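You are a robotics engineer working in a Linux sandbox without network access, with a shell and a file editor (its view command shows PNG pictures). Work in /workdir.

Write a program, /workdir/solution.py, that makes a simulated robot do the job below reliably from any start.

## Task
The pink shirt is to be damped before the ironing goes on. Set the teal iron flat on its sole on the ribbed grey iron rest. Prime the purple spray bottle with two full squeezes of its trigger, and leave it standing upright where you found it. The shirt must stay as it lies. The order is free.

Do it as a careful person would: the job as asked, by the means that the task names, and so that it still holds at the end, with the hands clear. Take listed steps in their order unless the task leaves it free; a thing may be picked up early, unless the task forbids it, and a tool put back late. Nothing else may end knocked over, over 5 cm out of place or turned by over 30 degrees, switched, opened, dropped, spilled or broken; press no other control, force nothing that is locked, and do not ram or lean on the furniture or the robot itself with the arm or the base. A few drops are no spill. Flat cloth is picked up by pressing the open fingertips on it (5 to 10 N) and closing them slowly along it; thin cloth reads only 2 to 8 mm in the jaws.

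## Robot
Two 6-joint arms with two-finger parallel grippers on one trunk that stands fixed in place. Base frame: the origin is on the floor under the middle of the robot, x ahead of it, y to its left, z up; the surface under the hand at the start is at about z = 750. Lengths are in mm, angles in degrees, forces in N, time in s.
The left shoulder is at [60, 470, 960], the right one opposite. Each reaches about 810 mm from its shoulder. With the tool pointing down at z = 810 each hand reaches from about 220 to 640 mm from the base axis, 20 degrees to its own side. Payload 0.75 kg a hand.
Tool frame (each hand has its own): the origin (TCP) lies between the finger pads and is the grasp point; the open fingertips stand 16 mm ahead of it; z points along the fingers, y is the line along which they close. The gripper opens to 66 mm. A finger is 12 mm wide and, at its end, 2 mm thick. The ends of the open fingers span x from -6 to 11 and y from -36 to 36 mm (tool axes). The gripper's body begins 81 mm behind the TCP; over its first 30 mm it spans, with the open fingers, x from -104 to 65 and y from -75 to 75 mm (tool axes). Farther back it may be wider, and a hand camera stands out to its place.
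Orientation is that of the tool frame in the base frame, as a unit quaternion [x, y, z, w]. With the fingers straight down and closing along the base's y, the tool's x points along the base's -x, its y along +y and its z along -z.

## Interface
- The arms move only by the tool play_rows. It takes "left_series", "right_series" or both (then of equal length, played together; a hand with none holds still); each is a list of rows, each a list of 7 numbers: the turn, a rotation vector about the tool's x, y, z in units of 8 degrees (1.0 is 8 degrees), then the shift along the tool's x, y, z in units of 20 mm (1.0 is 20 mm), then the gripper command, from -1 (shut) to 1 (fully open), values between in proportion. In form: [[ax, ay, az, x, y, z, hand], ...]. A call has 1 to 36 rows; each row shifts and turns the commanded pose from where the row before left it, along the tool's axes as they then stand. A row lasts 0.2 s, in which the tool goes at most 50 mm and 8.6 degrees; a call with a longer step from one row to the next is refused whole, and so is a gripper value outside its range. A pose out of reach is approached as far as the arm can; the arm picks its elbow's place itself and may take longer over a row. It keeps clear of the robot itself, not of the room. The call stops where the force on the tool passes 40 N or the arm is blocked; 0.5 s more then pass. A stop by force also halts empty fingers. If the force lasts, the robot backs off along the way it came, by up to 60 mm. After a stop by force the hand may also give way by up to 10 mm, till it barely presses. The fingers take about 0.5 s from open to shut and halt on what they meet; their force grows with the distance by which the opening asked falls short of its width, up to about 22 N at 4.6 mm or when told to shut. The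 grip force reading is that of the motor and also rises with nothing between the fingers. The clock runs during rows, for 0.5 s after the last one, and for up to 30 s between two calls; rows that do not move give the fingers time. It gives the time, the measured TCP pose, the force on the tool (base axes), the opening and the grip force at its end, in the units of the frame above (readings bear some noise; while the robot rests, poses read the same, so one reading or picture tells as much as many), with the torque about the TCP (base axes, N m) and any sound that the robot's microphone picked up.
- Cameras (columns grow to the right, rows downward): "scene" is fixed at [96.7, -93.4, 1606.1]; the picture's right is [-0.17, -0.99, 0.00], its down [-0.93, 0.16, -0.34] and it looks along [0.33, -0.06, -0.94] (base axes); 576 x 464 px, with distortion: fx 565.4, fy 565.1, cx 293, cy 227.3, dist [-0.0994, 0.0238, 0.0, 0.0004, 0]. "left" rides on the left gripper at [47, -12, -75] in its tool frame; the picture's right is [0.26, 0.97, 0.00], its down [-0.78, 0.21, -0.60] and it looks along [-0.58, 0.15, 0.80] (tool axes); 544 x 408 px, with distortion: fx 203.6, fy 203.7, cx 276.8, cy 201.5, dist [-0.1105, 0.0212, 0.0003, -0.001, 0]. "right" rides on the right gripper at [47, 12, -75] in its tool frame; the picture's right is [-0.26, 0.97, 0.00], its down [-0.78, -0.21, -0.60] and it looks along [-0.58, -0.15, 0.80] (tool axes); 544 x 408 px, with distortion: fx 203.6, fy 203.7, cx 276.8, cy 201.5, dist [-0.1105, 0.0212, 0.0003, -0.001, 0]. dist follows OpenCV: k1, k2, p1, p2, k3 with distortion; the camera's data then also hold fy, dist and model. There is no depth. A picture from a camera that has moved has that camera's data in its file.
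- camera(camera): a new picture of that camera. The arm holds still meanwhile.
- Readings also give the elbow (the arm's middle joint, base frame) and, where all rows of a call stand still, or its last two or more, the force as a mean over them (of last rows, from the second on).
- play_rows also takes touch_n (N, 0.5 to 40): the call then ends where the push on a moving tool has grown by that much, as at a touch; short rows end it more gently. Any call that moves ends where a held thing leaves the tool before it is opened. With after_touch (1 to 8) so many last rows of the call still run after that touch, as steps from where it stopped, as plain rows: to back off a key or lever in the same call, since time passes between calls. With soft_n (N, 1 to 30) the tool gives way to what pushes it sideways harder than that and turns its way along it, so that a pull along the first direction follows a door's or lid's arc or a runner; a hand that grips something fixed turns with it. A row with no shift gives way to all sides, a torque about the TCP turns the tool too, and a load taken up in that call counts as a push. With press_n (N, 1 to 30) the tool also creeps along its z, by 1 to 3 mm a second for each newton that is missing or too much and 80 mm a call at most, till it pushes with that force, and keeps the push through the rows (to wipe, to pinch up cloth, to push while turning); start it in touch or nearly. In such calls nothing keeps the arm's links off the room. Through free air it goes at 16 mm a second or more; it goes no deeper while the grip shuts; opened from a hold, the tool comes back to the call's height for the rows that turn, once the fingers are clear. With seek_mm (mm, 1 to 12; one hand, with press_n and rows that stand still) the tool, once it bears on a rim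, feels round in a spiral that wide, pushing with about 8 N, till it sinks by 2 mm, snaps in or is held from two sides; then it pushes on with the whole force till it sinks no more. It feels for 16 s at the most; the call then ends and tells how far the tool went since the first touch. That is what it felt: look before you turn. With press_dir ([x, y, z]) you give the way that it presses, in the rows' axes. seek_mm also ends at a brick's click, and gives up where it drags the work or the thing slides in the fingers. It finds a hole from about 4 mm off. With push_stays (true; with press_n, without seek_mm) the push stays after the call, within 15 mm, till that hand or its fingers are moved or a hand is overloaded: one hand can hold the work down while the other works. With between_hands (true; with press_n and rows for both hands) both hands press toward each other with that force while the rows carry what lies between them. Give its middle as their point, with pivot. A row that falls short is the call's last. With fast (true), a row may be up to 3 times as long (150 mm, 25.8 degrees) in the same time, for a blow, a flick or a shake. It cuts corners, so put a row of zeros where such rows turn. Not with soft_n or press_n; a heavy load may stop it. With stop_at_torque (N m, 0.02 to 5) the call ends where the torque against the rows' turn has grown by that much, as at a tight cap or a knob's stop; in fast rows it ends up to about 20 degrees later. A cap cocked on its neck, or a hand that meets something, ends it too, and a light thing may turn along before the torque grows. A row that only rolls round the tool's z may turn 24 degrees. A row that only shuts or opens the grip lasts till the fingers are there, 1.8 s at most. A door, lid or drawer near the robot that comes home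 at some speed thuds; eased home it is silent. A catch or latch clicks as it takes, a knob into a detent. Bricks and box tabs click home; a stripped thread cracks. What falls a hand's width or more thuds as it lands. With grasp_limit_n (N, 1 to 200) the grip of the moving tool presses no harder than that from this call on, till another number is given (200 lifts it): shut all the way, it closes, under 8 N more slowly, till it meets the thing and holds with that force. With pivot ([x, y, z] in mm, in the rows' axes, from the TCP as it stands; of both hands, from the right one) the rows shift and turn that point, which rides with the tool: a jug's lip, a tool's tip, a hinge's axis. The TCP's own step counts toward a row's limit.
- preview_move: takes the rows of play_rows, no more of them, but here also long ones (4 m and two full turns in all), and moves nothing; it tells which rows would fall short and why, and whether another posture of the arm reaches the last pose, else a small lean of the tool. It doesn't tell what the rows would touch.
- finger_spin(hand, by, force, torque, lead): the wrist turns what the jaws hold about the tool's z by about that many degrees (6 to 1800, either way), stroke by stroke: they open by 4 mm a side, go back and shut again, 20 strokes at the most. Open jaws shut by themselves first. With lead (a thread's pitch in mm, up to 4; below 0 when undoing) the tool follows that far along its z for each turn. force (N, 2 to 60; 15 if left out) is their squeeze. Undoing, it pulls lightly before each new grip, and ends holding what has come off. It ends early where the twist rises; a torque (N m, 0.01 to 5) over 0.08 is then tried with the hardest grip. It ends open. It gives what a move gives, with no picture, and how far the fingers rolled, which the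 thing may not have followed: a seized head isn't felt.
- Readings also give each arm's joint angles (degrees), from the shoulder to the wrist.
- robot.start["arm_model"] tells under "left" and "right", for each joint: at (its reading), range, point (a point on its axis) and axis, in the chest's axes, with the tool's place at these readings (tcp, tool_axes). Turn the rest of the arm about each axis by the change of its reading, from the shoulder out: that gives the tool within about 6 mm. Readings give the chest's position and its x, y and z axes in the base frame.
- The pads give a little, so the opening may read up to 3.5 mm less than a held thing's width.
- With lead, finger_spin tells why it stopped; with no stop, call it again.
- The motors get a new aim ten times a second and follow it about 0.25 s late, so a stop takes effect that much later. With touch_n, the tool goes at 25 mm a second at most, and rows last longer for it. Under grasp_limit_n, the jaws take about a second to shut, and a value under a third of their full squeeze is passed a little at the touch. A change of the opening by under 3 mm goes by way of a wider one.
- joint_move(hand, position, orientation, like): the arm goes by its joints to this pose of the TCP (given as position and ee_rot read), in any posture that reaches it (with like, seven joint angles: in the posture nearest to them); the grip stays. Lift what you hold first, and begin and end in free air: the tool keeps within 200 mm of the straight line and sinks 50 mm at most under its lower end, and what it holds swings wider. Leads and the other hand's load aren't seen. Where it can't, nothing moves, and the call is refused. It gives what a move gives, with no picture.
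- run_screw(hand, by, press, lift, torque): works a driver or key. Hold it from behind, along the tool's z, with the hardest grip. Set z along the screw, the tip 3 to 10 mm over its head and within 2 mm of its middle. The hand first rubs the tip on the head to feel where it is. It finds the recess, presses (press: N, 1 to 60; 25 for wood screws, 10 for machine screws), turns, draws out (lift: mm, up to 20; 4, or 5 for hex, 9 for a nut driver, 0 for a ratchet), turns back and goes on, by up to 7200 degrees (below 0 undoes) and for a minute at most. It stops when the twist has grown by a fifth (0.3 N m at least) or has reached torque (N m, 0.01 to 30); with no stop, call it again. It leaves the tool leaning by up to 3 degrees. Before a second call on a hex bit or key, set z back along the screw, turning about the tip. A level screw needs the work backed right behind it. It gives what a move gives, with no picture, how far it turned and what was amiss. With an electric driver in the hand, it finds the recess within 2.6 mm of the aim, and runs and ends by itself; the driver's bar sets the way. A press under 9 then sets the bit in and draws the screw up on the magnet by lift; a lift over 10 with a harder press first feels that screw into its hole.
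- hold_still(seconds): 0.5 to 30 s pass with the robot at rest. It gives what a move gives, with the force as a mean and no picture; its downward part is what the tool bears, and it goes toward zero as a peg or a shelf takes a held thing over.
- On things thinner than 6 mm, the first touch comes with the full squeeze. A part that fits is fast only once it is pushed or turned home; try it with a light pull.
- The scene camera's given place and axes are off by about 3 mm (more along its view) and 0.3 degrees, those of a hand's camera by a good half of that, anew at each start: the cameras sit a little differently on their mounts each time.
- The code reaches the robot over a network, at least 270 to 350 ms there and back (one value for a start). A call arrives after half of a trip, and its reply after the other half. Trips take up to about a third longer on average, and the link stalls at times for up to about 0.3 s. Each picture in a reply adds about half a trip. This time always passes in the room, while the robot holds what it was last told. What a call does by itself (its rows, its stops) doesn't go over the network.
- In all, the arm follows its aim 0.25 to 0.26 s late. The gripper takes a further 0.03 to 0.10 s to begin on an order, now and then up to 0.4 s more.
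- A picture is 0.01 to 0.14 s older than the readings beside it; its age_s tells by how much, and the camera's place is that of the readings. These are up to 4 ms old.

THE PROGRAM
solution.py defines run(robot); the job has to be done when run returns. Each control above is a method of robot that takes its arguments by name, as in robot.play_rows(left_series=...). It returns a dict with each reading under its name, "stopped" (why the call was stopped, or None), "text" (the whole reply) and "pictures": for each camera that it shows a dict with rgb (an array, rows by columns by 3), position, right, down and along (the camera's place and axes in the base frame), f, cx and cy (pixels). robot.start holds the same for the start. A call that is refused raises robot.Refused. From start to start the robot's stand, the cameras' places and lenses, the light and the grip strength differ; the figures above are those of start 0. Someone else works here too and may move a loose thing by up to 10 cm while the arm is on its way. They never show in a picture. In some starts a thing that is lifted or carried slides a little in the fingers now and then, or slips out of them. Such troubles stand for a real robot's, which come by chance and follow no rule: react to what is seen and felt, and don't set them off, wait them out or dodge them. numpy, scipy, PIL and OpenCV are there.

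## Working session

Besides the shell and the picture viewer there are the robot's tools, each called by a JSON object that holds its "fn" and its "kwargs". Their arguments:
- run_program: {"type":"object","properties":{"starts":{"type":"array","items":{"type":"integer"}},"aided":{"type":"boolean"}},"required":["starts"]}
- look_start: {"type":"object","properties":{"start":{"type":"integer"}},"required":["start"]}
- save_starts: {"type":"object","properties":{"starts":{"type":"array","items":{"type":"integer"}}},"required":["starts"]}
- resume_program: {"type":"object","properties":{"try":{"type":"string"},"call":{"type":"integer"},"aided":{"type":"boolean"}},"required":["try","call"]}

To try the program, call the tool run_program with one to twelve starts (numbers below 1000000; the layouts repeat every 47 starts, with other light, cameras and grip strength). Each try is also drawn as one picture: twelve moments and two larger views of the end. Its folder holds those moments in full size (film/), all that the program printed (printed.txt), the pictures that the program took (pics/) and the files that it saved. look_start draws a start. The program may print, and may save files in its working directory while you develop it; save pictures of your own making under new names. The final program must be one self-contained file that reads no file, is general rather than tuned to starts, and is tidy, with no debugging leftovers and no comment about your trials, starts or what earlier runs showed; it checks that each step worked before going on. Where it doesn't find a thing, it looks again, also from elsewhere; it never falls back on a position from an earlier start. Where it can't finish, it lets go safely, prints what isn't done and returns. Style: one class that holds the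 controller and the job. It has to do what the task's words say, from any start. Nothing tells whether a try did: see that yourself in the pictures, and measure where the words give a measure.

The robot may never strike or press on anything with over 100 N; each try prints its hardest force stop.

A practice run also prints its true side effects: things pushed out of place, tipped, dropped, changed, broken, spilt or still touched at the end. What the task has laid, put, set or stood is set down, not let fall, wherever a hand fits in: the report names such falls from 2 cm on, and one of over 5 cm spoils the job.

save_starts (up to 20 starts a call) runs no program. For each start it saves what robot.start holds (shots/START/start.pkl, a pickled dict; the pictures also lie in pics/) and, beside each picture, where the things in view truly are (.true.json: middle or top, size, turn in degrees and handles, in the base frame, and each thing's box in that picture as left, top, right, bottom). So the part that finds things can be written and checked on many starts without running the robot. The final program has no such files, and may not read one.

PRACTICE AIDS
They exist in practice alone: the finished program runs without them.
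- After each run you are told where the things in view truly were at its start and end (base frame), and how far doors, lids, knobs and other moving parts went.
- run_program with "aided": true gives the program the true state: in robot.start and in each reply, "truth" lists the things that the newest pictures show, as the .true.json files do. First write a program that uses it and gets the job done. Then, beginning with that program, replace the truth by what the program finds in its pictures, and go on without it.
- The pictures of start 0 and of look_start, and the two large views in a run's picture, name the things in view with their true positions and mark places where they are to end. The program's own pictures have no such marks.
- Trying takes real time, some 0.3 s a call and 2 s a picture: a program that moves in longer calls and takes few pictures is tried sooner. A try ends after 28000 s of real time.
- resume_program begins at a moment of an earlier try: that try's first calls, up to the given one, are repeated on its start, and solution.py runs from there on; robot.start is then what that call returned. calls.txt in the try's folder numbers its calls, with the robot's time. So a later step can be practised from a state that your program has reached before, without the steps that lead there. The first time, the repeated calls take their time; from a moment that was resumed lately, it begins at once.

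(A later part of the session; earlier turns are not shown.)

{"fn": "run_program", "kwargs": {"starts": [0,1], "aided": true}}

```text
start 0: the program crashed; ended at 151 s after 85 calls; force stops 2, the hardest at 40 N; side effects: sprayer tipped; sprayer was pushed out of place; sprayer is still touched; sprayer trigger is still touched; picture: runs/010_start0/film.png
truly, at the start (base frame, mm): iron middle [460.0, -107.0, 817.0], turned 179.0 degrees; silicone iron rest middle [360.0, -230.0, 755.0], turned -90.0 degrees; linen spray trigger middle [450.0, 39.0, 930.0], turned to -0.0 degrees (shut 0.0, open 20.0); linen spray middle [450.0, 8.0, 862.0], turned -90.0 degrees; heat dial middle [475.0, -107.0, 817.0], turned to 0.0 degrees (shut 0.0, open 270.0); iron plug middle [310.0, -520.0, 755.0], turned 0.0 degrees; socket switch middle [382.0, -513.0, 752.0], turned to 12.0 degrees (shut -12.0, open 12.0); cord guard middle [602.0, -110.0, 842.0], turned to -10.0 degrees (shut -10.0, open 100.0)
truly, at the end (base frame, mm): iron middle [461.0, -110.0, 816.0], turned 179.0 degrees; silicone iron rest middle [360.0, -230.0, 755.0], turned -90.0 degrees; linen spray trigger middle [352.0, 63.0, 1050.0], turned to 2.2 degrees (shut 0.0, open 20.0); linen spray middle [308.0, 25.0, 1005.0], turned -90.0 degrees; heat dial middle [476.0, -110.0, 817.0], turned to 0.0 degrees (shut 0.0, open 270.0); cord guard middle [603.0, -111.0, 842.0], turned to -10.0 degrees (shut -10.0, open 100.0); iron plug middle [310.0, -520.0, 755.0], turned 0.0 degrees; socket switch middle [382.0, -513.0, 752.0], turned to 12.0 degrees (shut -12.0, open 12.0)
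truly, parts that move: linen spray trigger turns from 0 (shut) to 20 (open) degrees: -0 at the start, -0 to 20 on the way, 2.2 at the end; heat dial turns from 0 (shut) to 270 (open) degrees: 0 at the start, 0 to 0 on the way, 0 at the end; socket switch turns from -12 (shut) to 12 (open) degrees: 12 at the start, 12 to 12 on the way, 12 at the end; cord guard turns from -10 (shut) to 100 (open) degrees: -10 at the start, -10 to -10 on the way, -10 at the end
10, 816] y179 t6 z745 B[303, 188, 1086] y-90 t41 R[360, -230, 755] y-90 t0 trig 0.7
  . 143.2 park<overviews<survey l n9 [ 304.7  489.9 1081.7] F [15  0  0] w 66.1 0.8 [ -5.3 -21.1 107.3   0.9  94.3  -5.5]  I[461, -110, 816] y179 t6 z745 B[273, 477, 1084] y-87 t50 R[360, -230, 755] y-90 t0 trig 1.0 
   search 4 [368.9 149.2 750. ] yaw 9.4 tilt 0.0 share 0.11
  . 148.5 overviews<survey l n15 [ 339.5   21.6 1086.1] F [-5 12 -9] w 66.1 0.1 [ 61.3  44.6  15.1  -9.5 115.6  57. ]  I[461, -110, 816] y179 t6 z745 B[306, 4, 1083] y-91 t41 R[360, -230, 755] y-90 t0 trig 1.3 ['left hand out of reach, approached as far as the arm can: row 15 (row 15: the arm is stretched; short by 24.0 mm and 0.0 degrees)']
Setback: a pose was out of reach
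  . 149.9 park<overviews<survey l n14 [ 342.    26.1 1031.1] F [-10  19 -15] w 66.2 0.1 [ 60.7  41.1  33.   -8.7 107.4  57.5]  I[461, -110, 816] y179 t6 z745 B[309, 10, 1028] y-90 t42 R[360, -230, 755] y-90 t0 trig 1.7 ['stopped in row 2 (left hand): the force on the tool passed its limit at 40 N (the readings are from after the stop); the commanded pose is now the measured one']
Setback: stopped in row 2 (left hand): the force on the tool passed its limit at 40 N (the readings are from after the stop); the commanded pose is now the measured one
  . 151.1 park<overviews<survey l n14 [ 340.1   41.9 1008.3] F [-14  24 -13] w 66.2 0.7 [ 60.   37.4  44.3  -8.5 102.6  57.4]  I[461, -110, 816] y179 t6 z745 B[308, 26, 1005] y-90 t42 R[360, -230, 755] y-90 t0 trig 2.0 ['stopped in row 3 (left hand): the force on the tool passed its limit at 40 N (the readings are from after the stop); the commanded pose is now the measured one']
Setback: stopped in row 3 (left hand): the force on the tool passed its limit at 40 N (the readings are from after the stop); the commanded pose is now the measured one
Traceback (most recent call last):
  File "solution.py", line 789, in run
    J = Job(Proxy(robot)); J.work()
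                           ~~~~~~^^
  File "solution.py", line 732, in work
    print("done", self.iron_is_set(), self.squeezes)
                  ~~~~~~~~~~~~~~~~^^
  File "solution.py", line 575, in iron_is_set
    iron = inverse(self.places["rest"]) @ self.places["iron"]
                   ~~~~~~~~~~~^^^^^^^^
KeyError: 'rest'

start 1: the program ran to its end; ended at 219 s after 126 calls; force stops 4, the hardest at 40 N; side effects: sprayer was pushed out of place; sprayer trigger was pressed out of turn; picture: runs/010_start1/film.png
truly, at the start (base frame, mm): iron middle [560.0, -7.0, 817.0], turned 179.0 degrees; silicone iron rest middle [460.0, -130.0, 755.0], turned -90.0 degrees; linen spray trigger middle [550.0, 139.0, 930.0], turned to -0.0 degrees (shut 0.0, open 20.0); linen spray middle [550.0, 108.0, 862.0], turned -90.0 degrees; heat dial middle [575.0, -7.0, 817.0], turned to 0.0 degrees (shut 0.0, open 270.0); iron plug middle [410.0, -420.0, 755.0], turned 0.0 degrees; socket switch middle [482.0, -413.0, 752.0], turned to 12.0 degrees (shut -12.0, open 12.0); cord guard middle [702.0, -10.0, 842.0], turned to -10.0 degrees (shut -10.0, open 100.0)
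truly, at the end (base frame, mm): iron middle [571.0, -63.0, 816.0], turned 171.0 degrees; silicone iron rest middle [459.0, -131.0, 755.0], turned -90.0 degrees; linen spray trigger middle [523.0, 129.0, 930.0], turned to -0.0 degrees (shut 0.0, open 20.0); iron plug middle [410.0, -420.0, 755.0], turned 0.0 degrees; socket switch middle [482.0, -413.0, 752.0], turned to 12.0 degrees (shut -12.0, open 12.0)
truly, parts that move: linen spray trigger turns from 0 (shut) to 20 (open) degrees: -0 at the start, -0 to 20 on the way, -0 at the end; heat dial turns from 0 (shut) to 270 (open) degrees: 0 at the start, 0 to 0 on the way, 0 at the end; socket switch turns from -12 (shut) to 12 (open) degrees: 12 at the start, 12 to 12 on the way, 12 at the end; cord guard turns from -10 (shut) to 100 (open) degrees: -10 at the start, -10 to -8.9 on the way, -10 at the end
46.3 105.9 912.9] F [-8 11 -3] w 46.4 29.6 [  52.7   45.7   87.9 -113.2   64.8  136.5]  I[571, -63, 816] y171 t6 z745 B[548, 115, 870] y-90 t7 R[459, -131, 755] y-90 t0 trig 20.0 ['heard: click']
PIC 23 left prime_bottle  I[571, -63, 816] y171 t6 z745 B[548, 115, 870] y-90 t7 R[459, -131, 755] y-90 t0 trig 20.0
  . 202.6 prime_bottle l n8 [546.8 106.8 913.8] F [ 10 -15  -8] w 65.6 0.1 [  52.5   45.7   88.2 -114.2   65.1  137.3]  I[571, -63, 816] y171 t6 z745 B[541, 103, 862] y-56 t0 R[459, -131, 755] y-90 t0 trig -0.0 
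PIC 24 left prime_bottle  I[571, -63, 816] y171 t6 z745 B[541, 103, 862] y-56 t0 R[459, -131, 755] y-90 t0 trig -0.0
   track [535.1  99.3 746.4] yaw 90.5 tilt 2.1 share 0.49 change [-5.9 -2.7 -1.5  0.1 -0.7  2.1]
      jaws in bottle [ 12.8  -8.8 167.3   0.4   0.3   2.8] off [0. 0. 0.]
  . 205.9 withdraw<prime_bottle l n9 [449.9 104.7 917.7] F [  9 -14  -9] w 65.6 0.1 [  63.2   39.1  102.3 -108.2   74.9  141.7]  I[571, -63, 816] y171 t6 z745 B[541, 103, 862] y-56 t0 R[459, -131, 755] y-90 t0 trig -0.0 
  . 207.4 withdraw<prime_bottle l n3 [ 447.7  106.7 1002.7] F [-2  3 -8] w 65.6 0.1 [  63.4   27.4  102.7 -104.6   72.   129.8]  I[571, -63, 816] y171 t6 z745 B[541, 103, 862] y-56 t0 R[459, -131, 755] y-90 t0 trig -0.0 
  . 211.1 park<withdraw<prime_bottle l n13 [ 294.9  496.2 1086.2] F [ -9  -2 -12] w 65.6 0.1 [ -7.  -22.9 107.9   0.9  95.2  -6.8]  I[571, -63, 816] y171 t6 z745 R[459, -131, 755] y-90 t0 trig -0.0 
Setback: the bottle is not where it was expected
PIC 25 scene overviews<survey  I[571, -63, 816] y171 t6 z745 R[459, -131, 755] y-90 t0 trig -0.0
   search 4 [548.6 101.3 750. ] yaw 124.3 tilt 0.0 share 0.84
   search 3 [568.7 -56.9 758.4] yaw 171.3 tilt 5.5 share 0.90
   search 7 [ 462.8 -124.9  750. ] yaw 89.9 tilt 0.0 share 0.86
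Setback: found no way to reach the trigger
PIC 26 scene overviews<survey  I[571, -63, 816] y171 t6 z745 R[459, -131, 755] y-90 t0 trig -0.0
   search 4 [548.6 101.3 750. ] yaw 124.3 tilt 0.0 share 0.84
   search 3 [568.7 -56.9 758.4] yaw 171.3 tilt 5.5 share 0.90
   search 7 [ 462.8 -124.9  750. ] yaw 89.9 tilt 0.0 share 0.84
Setback: found no way to reach the trigger
PIC 27 scene overviews<survey  I[571, -63, 816] y171 t6 z745 R[459, -131, 755] y-90 t0 trig -0.0
   search 4 [548.5 101.3 750. ] yaw 124.3 tilt 0.0 share 0.84
   search 3 [568.6 -56.9 758.5] yaw 171.3 tilt 5.5 share 0.90
   search 7 [ 462.8 -124.9  750. ] yaw 89.9 tilt 0.0 share 0.86
Setback: found no way to reach the trigger
done False 1
```

```bash
cd /workdir; cut -c1-215 runs/010_start0/printed.txt | sed 's/R\[360, -230, 755\] y-90 t0//' | head -120
```

```text
  . 3.3 park<overviews<survey l n13 [ 300.4  490.4 1083.5] F [ 8  0 -2] w 66.1 0.1 [ -5.6 -21.5 107.3   1.   95.3  -5.6]  I[460, -107, 817] y179 t6 z745 B[450, 8, 862] y-90 t0  trig -0.0 
  . 5.3 park<overviews<survey r n6 [ 302.3 -487.7 1087. ] F [12  0  6] w 66.1 0.0 [ -4.4 -21.8 106.8   0.2  95.   -4.6]  I[460, -107, 817] y179 t6 z745  trig -0.0 
PIC 0 scene overviews<survey  I[460, -107, 817] y179 t6 z745  trig -0.0
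   search 7 [ 355.7 -232.   750. ] yaw 89.9 tilt 0.0 share 0.61
   search 4 [446.5  -2.9 750. ] yaw 89.5 tilt 0.0 share 0.96
   search 3 [ 449.2 -109.3  758.9] yaw 178.2 tilt 5.8 share 0.86
PREVIEW every row is in reach
PLAN right [-16.  -8. 180.] 10 [ 355.7 -237.   761. ] yaw 89.9 tilt 0.0
  . 12.4 take_iron<move_iron r n15 [ 498.3 -157.8 1030.8] F [-16  -9  -5] w 66.1 0.0 [ 28.3  50.4  17.5  21.8 114.5  38.5]  I[460, -107, 817] y179 t6 z745 B[450, 8, 862] y-90 t0  trig -0.0 [
  . 13.5 withdraw<move_iron r n9 [ 498.5 -157.4 1032.1] F [6 3 4] w 66.1 0.0 [ 28.3  50.7  16.7  21.8 114.7  38.6]  I[460, -107, 817] y179 t6 z745 B[450, 8, 862] y-90 t0  trig -0.0 ['right h
Setback: a pose was out of reach
  . 16.9 park<overviews<survey r n12 [ 299.5 -491.6 1090.5] F [12 -1  6] w 66.1 0.1 [ -5.6 -21.9 106.2   0.6  96.2  -5.7]  I[460, -107, 817] y179 t6 z745  trig -0.0 
PIC 1 scene overviews<survey  I[460, -107, 817] y179 t6 z745  trig -0.0
   search 7 [ 355.6 -232.   750. ] yaw 89.9 tilt 0.0 share 0.62
   search 4 [446.5  -2.9 750. ] yaw 89.4 tilt 0.0 share 0.96
   search 3 [ 449.2 -109.4  759. ] yaw 178.2 tilt 5.9 share 0.85
PREVIEW every row is in reach
PLAN right [-16.  -8. 180.] 10 [ 355.6 -237.   761. ] yaw 89.9 tilt 0.0
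  . 23.9 take_iron<move_iron r n15 [ 495.  -157.7 1034.1] F [-15  -8  -7] w 66.1 0.1 [ 28.4  49.9  17.9  21.9 114.9  38.9]  I[460, -107, 817] y179 t6 z745 B[450, 8, 862] y-90 t0  trig -0.0 [
  . 25.0 withdraw<move_iron r n9 [ 494.8 -157.5 1037.4] F [-7 -2  0] w 66.1 0.2 [ 28.4  51.4  14.2  22.3 116.7  39.4]  I[460, -107, 817] y179 t6 z745 B[450, 8, 862] y-90 t0  trig -0.0 ['righ
Setback: a pose was out of reach
  . 28.6 park<overviews<survey r n12 [ 299.9 -488.9 1090. ] F [11  1  7] w 66.1 0.1 [ -5.  -21.8 106.2   0.6  96.   -4.9]  I[460, -107, 817] y179 t6 z745  trig -0.0 
PIC 2 scene overviews<survey  I[460, -107, 817] y179 t6 z745  trig -0.0
   search 7 [ 355.7 -232.   750. ] yaw 89.9 tilt 0.0 share 0.62
   search 4 [446.5  -2.9 750. ] yaw 89.5 tilt 0.0 share 0.96
   search 3 [ 449.3 -109.3  758.7] yaw 178.2 tilt 5.8 share 0.85
PREVIEW every row is in reach
PLAN right [-16.  -8. 180.] 10 [ 355.7 -237.   761. ] yaw 89.9 tilt 0.0
  . 36.3 take_iron<move_iron r n15 [ 498.  -160.9 1032.6] F [-19  -9  -6] w 66.1 0.1 [ 28.   49.4  19.1  21.7 114.2  38.2]  I[460, -107, 817] y179 t6 z745 B[450, 8, 862] y-90 t0  trig -0.0 [
  . 37.4 withdraw<move_iron r n9 [ 497.3 -160.4 1038.2] F [-10  -4  -2] w 66.1 0.0 [ 28.   51.1  14.6  22.3 116.4  39.1]  I[460, -107, 817] y179 t6 z745 B[450, 8, 862] y-90 t0  trig -0.0 ['r
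Setback: a pose was out of reach
  . 40.8 park<overviews<survey r n12 [ 302.  -487.  1088.5] F [11  0  6] w 66.1 0.1 [ -4.9 -21.6 106.4   1.   95.5  -4.7]  I[460, -107, 817] y179 t6 z745  trig -0.0 
PIC 3 scene overviews<survey  I[460, -107, 817] y179 t6 z745  trig -0.0
   search 7 [ 355.6 -232.   750. ] yaw 89.9 tilt 0.0 share 0.62
   search 4 [446.5  -2.9 750. ] yaw 89.4 tilt 0.0 share 0.95
   search 3 [ 449.1 -109.3  759.1] yaw 178.3 tilt 5.9 share 0.86
PREVIEW every row is in reach
PLAN right [-16.  -8. 180.] 10 [ 355.6 -237.   761. ] yaw 89.9 tilt 0.0
  . 47.9 take_iron<move_iron r n15 [ 497.9 -157.8 1029.9] F [-13  -8  -4] w 66.1 0.0 [ 28.2  51.2  16.   22.2 115.4  38.8]  I[460, -107, 817] y179 t6 z745 B[450, 8, 862] y-90 t0  trig -0.0 [
  . 48.9 withdraw<move_iron r n9 [ 498.1 -157.5 1031.9] F [2 1 2] w 66.1 0.0 [ 28.2  51.1  15.8  22.2 115.3  38.8]  I[460, -107, 817] y179 t6 z745 B[450, 8, 862] y-90 t0  trig -0.0 ['right h
Setback: a pose was out of reach
  . 52.4 park<overviews<survey r n12 [ 301.3 -490.8 1088.6] F [11  0  6] w 66.1 0.0 [ -5.7 -21.6 106.4   0.9  95.6  -5.8]  I[460, -107, 817] y179 t6 z745  trig -0.0 
PIC 4 scene overviews<survey  I[460, -107, 817] y179 t6 z745  trig -0.0
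   search 7 [ 355.6 -232.   750. ] yaw 89.9 tilt 0.0 share 0.62
   search 4 [446.5  -2.9 750. ] yaw 89.4 tilt 0.0 share 0.96
   search 3 [ 449.  -109.3  759.3] yaw 178.2 tilt 5.9 share 0.86
PREVIEW every row is in reach
PLAN ('left', 1, 0)
  . 60.5 prime_bottle l n18 [336.7   5.1 905.5] F [-4 18  6] w 66.1 0.0 [ 80.8  49.7  83.2 -93.3  86.7 132.9]  I[460, -107, 817] y179 t6 z745 B[450, 8, 862] y-90 t0  trig -0.0 
PIC 5 left prime_bottle  I[460, -107, 817] y179 t6 z745 B[450, 8, 862] y-90 t0  trig -0.0
   track [450.8   1.8 758.2] yaw 91.4 tilt 0.8 share 0.93 change [ 4.3  4.7  8.2 -0.4  0.7  1.9]
      jaws in bottle [  5.  115.9 145.8  -1.   -0.4   3.3] off [0. 0. 0.]
  . 63.8 settle<prime_bottle l n9 [387.7  10.6 909.6] F [-6 17  6] w 66.1 0.0 [ 75.   50.5  79.8 -95.3  83.  131.2]  I[460, -107, 817] y179 t6 z745 B[450, 8, 862] y-90 t0  trig -0.0 
   settled [ 1.1  0.7 -0.7  0.3  0.4  0.1] lag [ 1.5 -0.8 -6.1  0.3  0.7 -0.1]
PIC 6 left prime_bottle  I[460, -107, 817] y179 t6 z745 B[450, 8, 862] y-90 t0  trig -0.0
   track [453.2   1.2 757.9] yaw 91.1 tilt 0.5 share 0.93 change [ 2.4 -0.7 -0.4 -0.1 -0.9 -0.3]
      jaws in bottle [  9.4  65.  152.    0.4   0.2   5.2] off [0. 0. 0.]
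  . 66.7 settle<prime_bottle l n6 [419.   13.9 905.6] F [-7 18  6] w 66.1 0.1 [ 71.4  51.8  77.7 -97.5  80.1 130.9]  I[460, -107, 817] y179 t6 z745 B[450, 8, 862] y-90 t0  trig -0.0 
  . 67.7 settle<prime_bottle l n1 [419.9  13.8 905.8] F [-6 12  5] w 66.1 0.1 [ 71.4  51.9  77.6 -97.5  80.  130.8]  I[460, -107, 817] y179 t6 z745 B[450, 8, 862] y-90 t0  trig -0.0 
  . 68.8 settle<prime_bottle l n1 [420.   13.7 905.8] F [-1  2  0] w 66.1 0.1 [ 71.3  51.9  77.6 -97.5  80.  130.7]  I[460, -107, 817] y179 t6 z745 B[450, 8, 862] y-90 t0  trig -0.0 
  . 69.8 settle<prime_bottle l n1 [420.   13.7 905.7] F [ 2 -4  0] w 66.1 0.1 [ 71.3  51.9  77.6 -97.5  80.  130.7]  I[460, -107, 817] y179 t6 z745 B[450, 8, 862] y-90 t0  trig -0.0 
  . 70.9 settle<prime_bottle l n1 [419.9  13.8 905.5] F [ 2 -5 -1] w 66.1 0.1 [ 71.3  51.9  77.6 -97.5  80.  130.5]  I[460, -107, 817] y179 t6 z745 B[450, 8, 862] y-90 t0  trig -0.0 
  . 72.0 settle<prime_bottle l n1 [419.6  14.3 904.7] F [  4 -11  -4] w 66.1 0.0 [ 71.4  51.9  77.8 -97.5  80.  130.5]  I[460, -107, 817] y179 t6 z745 B[450, 8, 862] y-90 t0  trig -0.0 
  . 73.1 settle<prime_bottle l n1 [419.6  14.4 904.6] F [  3 -12  -4] w 66.1 0.0 [ 71.4  51.9  77.8 -97.5  80.  130.3]  I[460, -107, 817] y179 t6 z745 B[450, 8, 862] y-90 t0  trig -0.0 
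  . 74.2 settle<prime_bottle l n1 [419.2  15.4 903.2] F [  6 -16  -6] w 66.1 0.0 [ 71.4  51.8  78.2 -97.5  80.  130.3]  I[460, -107, 817] y179 t6 z745 B[450, 8, 862] y-90 t0  trig -0.0 
   settled [-0.1 -1.2  4.2 -0.6 -0.8 -0.1] lag [-1.9 -0.2  9.1 -0.3 -0.1 -0.2]
PIC 7 left prime_bottle  I[460, -107, 817] y179 t6 z745 B[450, 8, 862] y-90 t0  trig -0.0
   track [453.3   0.9 757.2] yaw 91.3 tilt 0.6 share 0.86 change [ 0.  -0.3 -0.7  0.1 -0.3  0.2]
      jaws in bottle [ 14.3  32.5 146.4   1.1  -0.6   4.8] off [0. 0. 0.]
  . 75.9 settle<prime_bottle l n1 [418.9  16.  906.2] F [ 0  6 -3] w 66.1 0.1 [ 71.4  51.8  78.2 -98.   80.7 130.2]  I[460, -107, 817] y179 t6 z745 B[450, 8, 862] y-90 t0  trig -0.0 
  . 77.0 settle<prime_bottle l n1 [418.3  14.4 908. ] F [-2 11 -1] w 66.1 0.0 [ 71.5  51.8  77.9 -98.   80.8 130.1]  I[460, -107, 817] y179 t6 z745 B[450, 8, 862] y-90 t0  trig -0.0 
  . 78.1 settle<prime_bottle l n1 [417.5  13.6 909.2] F [-2 12  1] w 66.1 0.0 [ 71.6  51.8  77.7 -98.   80.9 130.1]  I[460, -107, 817] y179 t6 z745 B[450, 8, 862] y-90 t0  trig -0.0 
  . 79.1 settle<prime_bottle l n1 [417.9  12.8 910.5] F [-3 15  3] w 66.1 0.1 [ 71.6  51.8  77.4 -98.   80.9 130.1]  I[460, -107, 817] y179 t6 z745 B[450, 8, 862] y-90 t0  trig -0.0 
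  . 80.2 settle<prime_bottle l n1 [418.   12.1 911.5] F [-6 16  5] w 66.1 0.0 [ 71.6  51.8  77.2 -98.1  80.9 130.2]  I[460, -107, 817] y179 t6 z745 B[450, 8, 862] y-90 t0  trig -0.0 
  . 81.2 settle<prime_bottle l n1 [418.1  11.9 909.6] F [-6 17  7] w 66.1 0.1 [ 71.6  52.1  77.2 -98.2  80.9 130.7]  I[460, -107, 817] y179 t6 z745 B[450, 8, 862] y-90 t0  trig -0.0 
  . 82.3 settle<prime_bottle l n1 [418.2  12.1 907.3] F [-5 11  5] w 66.1 0.1 [ 71.6  52.3  77.1 -98.3  80.9 131.1]  I[460, -107, 817] y179 t6 z745 B[450, 8, 862] y-90 t0  trig -0.0 
  . 83.4 settle<prime_bottle l n1 [419.   12.  907.8] F [ 1 -4  4] w 66.1 0.0 [ 71.5  52.4  77.1 -98.4  80.9 131.5]  I[460, -107, 817] y179 t6 z745 B[450, 8, 862] y-90 t0  trig -0.0 
   settled [-0.5  1.6 -1.6  0.9  0.4  0.2] lag [-0.4  3.  -7.5  0.5  0.3 -0. ]
PIC 8 left prime_bottle  I[460, -107, 817] y179 t6 z745 B[450, 8, 862] y-90 t0  trig -0.0
   track [453.5   0.7 756.8] yaw 91.0 tilt 0.7 share 0.86 change [ 0.3 -0.2 -0.4  0.  -0.1 -0.3]
      jaws in bottle [ 10.8  32.8 151.4  -0.2   0.9   5.1] off [0. 0. 0.]
  . 86.2 settle<prime_bottle l n6 [452.8  21.1 904.8] F [-9 18  7] w 66.1 0.1 [  67.6   53.1   76.  -100.9   77.6  131. ]  I[460, -107, 817] y179 t6 z745 B[450, 8, 862] y-90 t0  trig -0.0 
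  . 87.2 settle<prime_bottle l n1 [453.9  18.5 905.5] F [-8 18  7] w 66.1 0.1 [  67.5   53.5   75.1 -100.9   77.5  130.5]  I[460, -107, 817] y179 t6 z745 B[450, 8, 862] y-90 t0  trig -0.0 
   settled [ 0.5 -1.2  0.6  0.2  0.1  0.2] lag [ 1.3 -1.2 -6.   0.8  0.4  0.1]
PIC 9 left prime_bottle  I[460, -107, 817] y179 t6 z745 B[450, 8, 862] y-90 t0  trig -0.0
   track [455.7   0.4 757.3] yaw 90.9 tilt 1.3 share 0.89 change [ 2.2 -0.3  0.5 -0.  -0.7 -0.1]
      jaws in bottle [ 17.   -1.7 148.4   0.6   0.2   5. ] off [0. 0. 0.]
  . 89.0 settle<prime_bottle l n1 [455.3  15.8 906.2] F [-8 18  7] w 66.1 0.1 [  67.5   54.    74.  -100.9   77.5  129.7]  I[460, -107, 817] y179 t6 z745 B[450, 8, 862] y-90 t0  trig -0.0 
  . 90.0 settle<prime_bottle l n1 [455.4  15.6 906.4] F [-4 10  4] w 66.1 0.2 [  67.5   54.    73.9 -100.9   77.5  129.6]  I[460, -107, 817] y179 t6 z745 B[450, 8, 862] y-90 t0  trig -0.0 
  . 91.1 settle<prime_bottle l n1 [455.5  15.6 906.4] F [ 1 -2  2] w 66.1 0.0 [  67.5   54.    73.9 -101.    77.5  129.6]  I[460, -107, 817] y179 t6 z745 B[450, 8, 862] y-90 t0  trig -0.0 
  . 92.1 settle<prime_bottle l n1 [455.2  16.  905.4] F [ 3 -8  2] w 66.1 0.1 [  67.5   54.1   74.1 -101.    77.5  129.8]  I[460, -107, 817] y179 t6 z745 B[450, 8, 862] y-90 t0  trig -0.0 
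   settled [-0.4  1.   1.2 -0.  -0.4 -0. ] lag [-0.4  3.1 -4.3  0.7 -0.1  0.1]
  . 94.2 settle<prime_bottle l n5 [454.3  18.7 901.9] F [  6 -14  -8] w 66.1 0.2 [  67.5   54.    75.1 -101.5   77.7  129.5]  I[460, -107, 817] y179 t6 z745 B[450, 8, 862] y-90 t0  trig -0.0
  . 96.1 settle<prime_bottle l n5 [454.7  18.8 908.2] F [  5 -13 -10] w 66.1 0.0 [  67.4   53.4   75.1 -101.3   77.7  128. ]  I[460, -107, 817] y179 t6 z745 B[450, 8, 862] y-90 t0  trig -0.0
  . 97.8 settle<prime_bottle l n3 [455.   18.6 913.4] F [ 3 -7 -9] w 66.1 0.1 [  67.4   52.8   75.1 -101.1   77.7  128.8]  I[460, -107, 817] y179 t6 z745 B[450, 8, 862] y-90 t0  trig -0.0 
  . 99.2 settle<prime_bottle l n2 [455.1  18.6 915.9] F [ 0  1 -9] w 66.1 0.0 [  67.4   52.5   75.1 -101.    77.7  128.5]  I[460, -107, 817] y179 t6 z745 B[450, 8, 862] y-90 t0  trig -0.0 
  . 100.3 settle<prime_bottle l n1 [455.3  17.9 917.5] F [ 0  3 -8] w 66.1 0.1 [  67.5   52.5   74.8 -100.9   77.7  128.2]  I[460, -107, 817] y179 t6 z745 B[450, 8, 862] y-90 t0  trig -0.0 
   settled [-0.7 -0.8  0.  -0.8 -0.3 -0.4] lag [-1.7 -2.7 20.4 -2.  -0.7 -0.3]
PIC 10 left prime_bottle  I[460, -107, 817] y179 t6 z745 B[450, 8, 862] y-90 t0  trig -0.0
   track [456.1   0.  757.3] yaw 91.0 tilt 1.4 share 0.86 change [ 0.4 -0.4  0.1 -0.2  0.   0.1]
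      jaws in bottle [ 16.1  -3.  160.3   0.2  -1.1   5.2] off [0. 0. 0.]
  . 103.5 prime_bottle l n8 [454.3  11.5 926.8] F [-6 15 -3] w 49.6 21.8 [ 67.8  52.2  72.8 -99.7  77.6 126.8]  I[460, -107, 817] y179 t6 z745 B[449, 8, 870] y-90 t1  trig 20.0 ['heard: clic
PIC 11 left prime_bottle  I[460, -107, 817] y179 t6 z745 B[449, 8, 870] y-90 t1  trig 20.0
  . 106.6 prime_bottle l n8 [453.5  12.7 923.3] F [  8 -21  -9] w 63.2 0.0 [  67.8   52.2   74.1 -100.9   77.5  128.1]  I[461, -109, 817] y179 t6 z745 B[432, -3, 864] y-83 t10  trig -0.0 
PIC 12 left prime_bottle  I[461, -109, 817] y179 t6 z745 B[432, -3, 864] y-83 t10  trig -0.0
   track [433.8 -17.1 762.2] yaw 97.4 tilt 6.4 share 0.66 change [-22.  -17.5   5.   -3.3   6.6   6.3]
      jaws in bottle [ 17.9  -7.7 163.8  -6.7  -2.8  -1.6] off [0. 0. 0.]
  . 110.3 prime_bottle l n8 [454.8  10.9 928.2] F [-4  7 -2] w 49.7 22.2 [ 67.8  52.2  72.6 -99.7  77.4 126.4]  I[461, -109, 817] y179 t6 z745 B[433, 2, 869] y-84 t9  trig 20.0 ['heard: clic
PIC 13 left prime_bottle  I[461, -109, 817] y179 t6 z745 B[433, 2, 869] y-84 t9  trig 20.0
  . 113.3 prime_bottle l n8 [454.   12.9 924. ] F [  7 -20  -9] w 66.1 0.2 [  67.7   52.1   73.9 -100.7   77.4  127.7]  I[461, -110, 816] y179 t6 z745 B[430, -6, 864] y-78 t8  trig -0.0 
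PIC 14 left prime_bottle  I[461, -110, 816] y179 t6 z745 B[430, -6, 864] y-78 t8  trig -0.0
  . 116.1 settle<prime_bottle l n7 [453.4  16.6 922.3] F [ 3 -7  3] w 66.0 0.1 [  67.7   52.1   75.  -101.3   78.   130.6]  I[461, -110, 816] y179 t6 z745 B[428, -4, 864] y-78 t8  trig -0.0 
  . 117.9 settle<prime_bottle l n5 [454.8  17.7 914.3] F [-3  7  6] w 66.1 0.5 [  67.5   53.1   75.  -102.    78.2  132.2]  I[461, -110, 816] y179 t6 z745 B[426, -3, 864] y-78 t8  trig -0.0 
  . 119.4 settle<prime_bottle l n3 [454.7  18.5 909.3] F [-7 16  9] w 66.1 0.6 [  67.4   53.6   75.  -101.8   78.2  131.4]  I[461, -110, 816] y179 t6 z745 B[425, -3, 864] y-78 t7  trig -0.0 
  . 120.7 settle<prime_bottle l n2 [455.   17.6 907.9] F [-7 15  9] w 66.1 0.0 [  67.4   53.9   74.6 -101.9   78.2  131.5]  I[461, -110, 816] y179 t6 z745 B[425, -3, 864] y-78 t7  trig -0.0 
  . 121.8 settle<prime_bottle l n1 [455.   17.3 905.9] F [-7 15 10] w 66.1 0.3 [  67.4   54.2   74.5 -102.    78.2  131.7]  I[461, -110, 816] y179 t6 z745 B[424, -2, 864] y-78 t8  trig -0.0 
   settled [-0.2  0.7 -0.4  1.   0.8  0.1] lag [  0.7   4.4 -11.8   1.3   1.    0.3]
  . 124.5 withdraw<prime_bottle l n9 [360.1  11.8 880.9] F [  5 -16 -10] w 66.0 0.3 [ 78.   54.   80.9 -95.   86.8 134.4]  I[461, -110, 816] y179 t6 z745 B[345, 1, 849] y-95 t41  trig -0.0 
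  . 126.2 withdraw<prime_bottle l n4 [357.4  10.6 990.4] F [ -1  -3 -14] w 66.0 0.1 [ 78.4  40.4  82.5 -93.7  86.1 119.8]  I[461, -110, 816] y179 t6 z745 B[305, -10, 935] y-100 t11  trig -0.
  . 130.0 park<withdraw<prime_bottle l n14 [ 296.2  488.8 1082.5] F [-11  -2 -16] w 66.1 0.6 [ -5.4 -23.2 108.8   1.   94.1  -5.6]  I[461, -110, 816] y179 t6 z745 B[263, 475, 1085] y-87 t50 
```

```bash
cd /workdir; cut -c1-300 runs/010_start1/printed.txt | sed 's/R\[4[56]., -13., 755\] y-90 t0//; s/B\[550, 108, 862\] y-90 t0//; s/trig -0.0//' | head -75
```

```text
  . 3.1 park<overviews<survey l n12 [ 299.   492.5 1083.2] F [  0   0 -11] w 66.1 0.0 [ -6.  -21.6 107.4   0.8  95.4  -6.1]  I[560, -7, 817] y179 t6 z745    
  . 6.0 park<overviews<survey r n10 [ 301.8 -485.4 1084.3] F [ 6  0 -3] w 66.2 0.0 [ -4.3 -21.4 107.    0.7  95.2  -4.3]  I[560, -7, 817] y179 t6 z745   
PIC 0 scene overviews<survey  I[560, -7, 817] y179 t6 z745  
   search 4 [553.1 105.  750. ] yaw 89.9 tilt 0.0 share 0.84
   search 3 [557.3  -1.  759.1] yaw 178.6 tilt 5.8 share 0.91
   search 7 [ 463.1 -123.3  750. ] yaw 90.0 tilt 0.0 share 0.80
PREVIEW every row is in reach
PLAN right [-28.  32. 180.] 10 [ 463.1 -128.3  761. ] yaw 90.0 tilt 0.0
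  . 15.8 take_iron<move_iron r n18 [540.7 -40.3 948.8] F [4 3 4] w 66.2 0.1 [42.2 37.1 63.8 -2.  41.5 54.3]  I[560, -7, 817] y179 t6 z745    
PIC 1 right take_iron<move_iron  I[560, -7, 817] y179 t6 z745   
   track [549.8  -4.5 761.4] yaw 176.0 tilt 8.3 share 0.82 change [-7.6 -3.5  2.3  2.1  2.2 -2.8]
  . 18.2 settle<take_iron<move_iron r n5 [557.9 -29.4 887.8] F [-18 -16   1] w 66.2 0.0 [41.4 46.1 58.6  0.6 39.4 55. ]  I[560, -7, 817] y179 t6 z745    
  . 19.3 settle<take_iron<move_iron r n1 [560.8 -27.7 894. ] F [-15 -14   2] w 66.2 0.1 [41.3 46.2 57.3  0.8 40.2 55. ]  I[560, -7, 817] y179 t6 z745    
   settled [ 0.4 -1.   1.7  0.3 -0.5 -0.6] lag [ 1.5 -1.4 -2.3  0.1 -0.  -0.3]
PIC 2 right take_iron<move_iron  I[560, -7, 817] y179 t6 z745   
   track [550.7  -5.4 761.3] yaw 176.0 tilt 8.6 share 0.78 change [ 0.9 -1.  -0.1 -0.   0.3  0. ]
  . 21.6 settle<take_iron<move_iron r n4 [581.6 -12.3 861.4] F [-23 -20   1] w 66.2 0.1 [41.1 55.3 46.3  0.6 41.7 55.5]  I[560, -7, 817] y179 t6 z745    
   settled [ 1.2  0.6 -1.8  0.  -0.1 -0.1] lag [ 2.8 -0.8 -4.2  0.2 -0.1 -0.4]
PIC 3 right take_iron<move_iron  I[560, -7, 817] y179 t6 z745   
   track [550.9  -6.1 761.1] yaw 176.3 tilt 8.3 share 0.72 change [ 0.2 -0.6 -0.2 -0.3 -0.2  0.3]
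   settled [ 1.2  0.6 -1.9 -0.3 -0.2  0.2] lag [ 2.8 -0.8 -4.2  0.2 -0.1 -0.4]
  . 24.1 take_iron<move_iron r n4 [582.5 -11.6 861.3] F [-16 -13   1] w 32.1 32.5 [41.1 55.5 46.1  0.6 41.5 55.8]  I[560, -7, 817] y178 t6 z745    
  . 25.6 settle<carry_iron<move_iron r n3 [581.3 -15.3 861.5] F [25 26 -4] w 32.1 33.1 [40.9 55.1 46.5  1.2 42.4 55.6]  I[559, -11, 817] y178 t6 z745    
  . 27.0 settle<carry_iron<move_iron r n3 [578.9 -21.4 861.8] F [  2   5 -12] w 32.1 32.6 [40.6 54.7 46.4  1.3 44.7 55.9]  I[557, -17, 817] y176 t6 z745    
  . 28.7 settle<carry_iron<move_iron r n3 [581.  -25.7 862. ] F [-20 -17  -4] w 32.1 32.9 [40.2 54.7 46.3  1.2 45.2 55.1]  I[559, -22, 817] y176 t6 z745    ['stopped in row 3 (right hand): the force on the tool passed its limit at 40 N (the r
  . 30.1 set_down<move_iron r n3 [582.7 -23.9 861.6] F [13 11  5] w 32.0 33.1 [40.2 54.6 46.9  1.3 43.7 55. ]  I[561, -21, 817] y176 t6 z745    
  . 31.6 set_down<move_iron r n3 [583.6 -23.  861.3] F [6 4 9] w 31.9 32.6 [40.2 54.6 47.   1.3 43.1 55. ]  I[562, -20, 817] y177 t6 z745    
  . 32.8 move_iron r n2 [583.8 -22.8 861.4] F [-11  -9   1] w 31.9 33.3 [40.2 54.7 47.   1.3 42.9 54.9]  I[562, -20, 817] y177 t6 z745    
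  . 34.9 move_iron r n4 [583.2 -21.3 861.7] F [1 1 3] w 53.4 0.1 [40.3 54.7 47.   1.6 42.7 54.6]  I[563, -21, 817] y177 t6 z745    
  . 37.5 withdraw<move_iron r n9 [538.8 -58.8 925.6] F [19 17 -3] w 53.4 0.1 [40.3 36.8 67.5  1.6 41.3 54.5]  I[563, -21, 817] y177 t6 z745    
  . 39.0 withdraw<move_iron r n3 [539.3 -59.5 999.5] F [ 0  1 -8] w 65.9 0.0 [40.2 35.  56.   1.6 55.5 54.5]  I[563, -21, 817] y177 t6 z745    
  . 43.1 park<withdraw<move_iron r n15 [ 302.7 -492.8 1086.2] F [12 -1  6] w 65.9 0.0 [ -6.8 -22.1 107.2   1.7  94.1  -7.3]  I[563, -21, 817] y177 t6 z745   
Setback: stopped in row 3 (right hand): the force on the tool passed its limit at 40 N (the readings are from after the stop); the commanded pose is now the measured one
PIC 4 scene overviews<survey  I[563, -21, 817] y177 t6 z745  
   search 4 [553.1 105.  750. ] yaw 89.8 tilt 0.0 share 0.86
   search 3 [560.  -15.4 758.6] yaw 176.6 tilt 5.6 share 0.92
   search 7 [ 463.  -123.5  750. ] yaw 90.0 tilt 0.0 share 0.80
PREVIEW every row is in reach
PLAN right [-24.  32. 180.] 9 [ 463.  -128.5  761. ] yaw 90.0 tilt 0.0
  . 53.1 take_iron<move_iron r n18 [541.2 -49.7 955.8] F [3 1 6] w 65.9 0.0 [42.6 36.2 63.6 -6.7 44.2 57. ]  I[563, -21, 817] y177 t6 z745    
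PIC 5 right take_iron<move_iron  I[563, -21, 817] y177 t6 z745   
   track [552.7 -18.3 760.6] yaw 174.4 tilt 8.2 share 0.83 change [-7.3 -2.9  2.   1.9  2.1 -2.4]
  . 55.8 settle<take_iron<move_iron r n6 [560.5 -38.4 889.9] F [-19 -16  -1] w 65.9 0.0 [41.7 46.5 56.3 -4.4 43.8 57.8]  I[563, -21, 817] y177 t6 z745    
  . 56.8 settle<take_iron<move_iron r n1 [563.8 -39.3 893.7] F [-20 -18  -1] w 65.9 0.0 [41.3 46.7 55.4 -3.9 44.5 57.7]  I[563, -21, 817] y177 t6 z745    
  . 57.9 settle<take_iron<move_iron r n1 [563.9 -39.7 893.9] F [-9 -8 -1] w 65.9 0.0 [41.3 46.7 55.3 -3.9 44.7 57.6]  I[563, -21, 817] y177 t6 z745    
   settled [-0.4 -0.3  2.4  0.4 -0.5 -0.5] lag [ 1.2 -2.2 -5.7 -0.5  0.9 -0.7]
PIC 6 right take_iron<move_iron  I[563, -21, 817] y177 t6 z745   
   track [553.6 -19.6 760.9] yaw 173.9 tilt 8.1 share 0.81 change [ 0.9 -1.3  0.3  0.1 -0.1 -0.5]
  . 60.2 settle<take_iron<move_iron r n4 [584.6 -26.6 863.1] F [-23 -21   0] w 65.9 0.0 [41.1 54.9 45.8 -4.3 45.2 58.7]  I[563, -21, 817] y177 t6 z745    
  . 61.2 settle<take_iron<move_iron r n1 [584.6 -26.6 861.2] F [-14 -14   2] w 65.9 0.0 [41.1 55.2 45.6 -4.3 45.2 58.7]  I[563, -21, 817] y177 t6 z745    
   settled [-0.  -0.3 -1.8 -0.2 -0.2  0.2] lag [  1.2  -2.7 -10.4  -0.7   0.7  -0.5]
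PIC 7 right take_iron<move_iron  I[563, -21, 817] y177 t6 z745   
   track [553.2 -20.  761.5] yaw 174.1 tilt 8.7 share 0.81 change [-0.3 -0.3  0.6  0.1  0.6  0.2]
   settled [ 0.8 -0.6 -1.5 -0.2  0.4  0.4] lag [  1.2  -2.7 -10.4  -0.7   0.7  -0.5]
  . 63.7 take_iron<move_iron r n4 [585.6 -26.  860.9] F [-23 -20   1] w 32.6 32.9 [41.1 55.4 45.4 -4.2 44.9 58.7]  I[563, -21, 816] y176 t6 z745    
  . 65.2 settle<carry_iron<move_iron r n3 [583.5 -29.6 861.3] F [26 25 -4] w 32.6 32.7 [40.8 54.9 45.9 -3.7 45.9 58.6]  I[561, -24, 817] y176 t6 z745    
  . 66.6 settle<carry_iron<move_iron r n3 [581.2 -36.6 861.6] F [ 14  14 -12] w 32.7 33.0 [40.4 54.4 46.  -3.2 48.2 58.2]  I[559, -31, 817] y174 t6 z745    
  . 68.3 settle<carry_iron<move_iron r n3 [583.4 -39.7 862. ] F [-16 -15  -3] w 32.7 32.7 [40.2 54.4 46.  -3.5 48.3 57.3]  I[561, -35, 817] y175 t6 z745    ['stopped in row 3 (right hand): the force on the tool passed its limit at 40 N (the r
  . 69.8 set_down<move_iron r n3 [583.5 -39.6 862. ] F [0 0 4] w 32.7 33.0 [40.2 54.4 46.  -3.4 48.3 57.3]  I[561, -35, 817] y175 t6 z745    
  . 71.3 set_down<move_iron r n3 [584.6 -38.6 861.5] F [-20 -18   4] w 32.7 33.1 [40.2 54.5 46.  -3.5 47.7 57.3]  I[562, -34, 817] y175 t6 z745    
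  . 72.5 move_iron r n2 [584.8 -38.3 861.5] F [-12 -12   1] w 32.7 32.8 [40.2 54.6 45.9 -3.5 47.6 57.3]  I[562, -33, 817] y175 t6 z745    
  . 74.6 move_iron r n4 [584.3 -36.8 861.7] F [2 2 2] w 54.0 0.1 [40.3 54.6 45.9 -3.3 47.5 57.1]  I[563, -34, 816] y175 t6 z745    
  . 77.2 withdraw<move_iron r n9 [543.5 -69.  927.8] F [20 16 -2] w 54.0 0.0 [40.5 38.1 63.5 -3.5 47.6 57.5]  I[563, -34, 816] y175 t6 z745    
  . 78.7 withdraw<move_iron r n3 [ 540.3  -70.7 1002.1] F [ 0 -1 -8] w 65.8 0.1 [40.7 36.  52.6 -3.3 61.3 56.8]  I[563, -34, 816] y175 t6 z745    
  . 82.5 park<withdraw<move_iron r n14 [ 301.8 -493.8 1086.4] F [12 -1  5] w 65.8 0.0 [ -6.9 -22.1 107.2   1.6  94.4  -7. ]  I[563, -34, 816] y175 t6 z745   
Setback: stopped in row 3 (right hand): the force on the tool passed its limit at 40 N (the readings are from after the stop); the commanded pose is now the measured one
PIC 8 scene overviews<survey  I[563, -34, 816] y175 t6 z745  
   search 4 [553.1 105.  750. ] yaw 89.9 tilt 0.0 share 0.87
   search 3 [560.9 -27.8 758.6] yaw 174.6 tilt 5.6 share 0.90
   search 7 [ 462.9 -123.8  750. ] yaw 90.0 tilt 0.0 share 0.82
PREVIEW every row is in reach
PLAN right [-20.  32. 180.] 9 [ 462.9 -128.8  761. ] yaw 90.0 tilt 0.0
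  . 92.8 take_iron<move_iron r n18 [540.4 -55.3 956.2] F [2 3 6] w 65.8 0.0 [ 43.4  37.4  60.2 -10.9  50.1  59.8]  I[563, -34, 816] y175 t6 z745    
PIC 9 right take_iron<move_iron  I[563, -34, 816] y175 t6 z745   
   track [552.9 -30.6 759. ] yaw 172.3 tilt 8.2 share 0.80 change [-8.  -2.8  0.4  1.9  2.2 -2.5]
```

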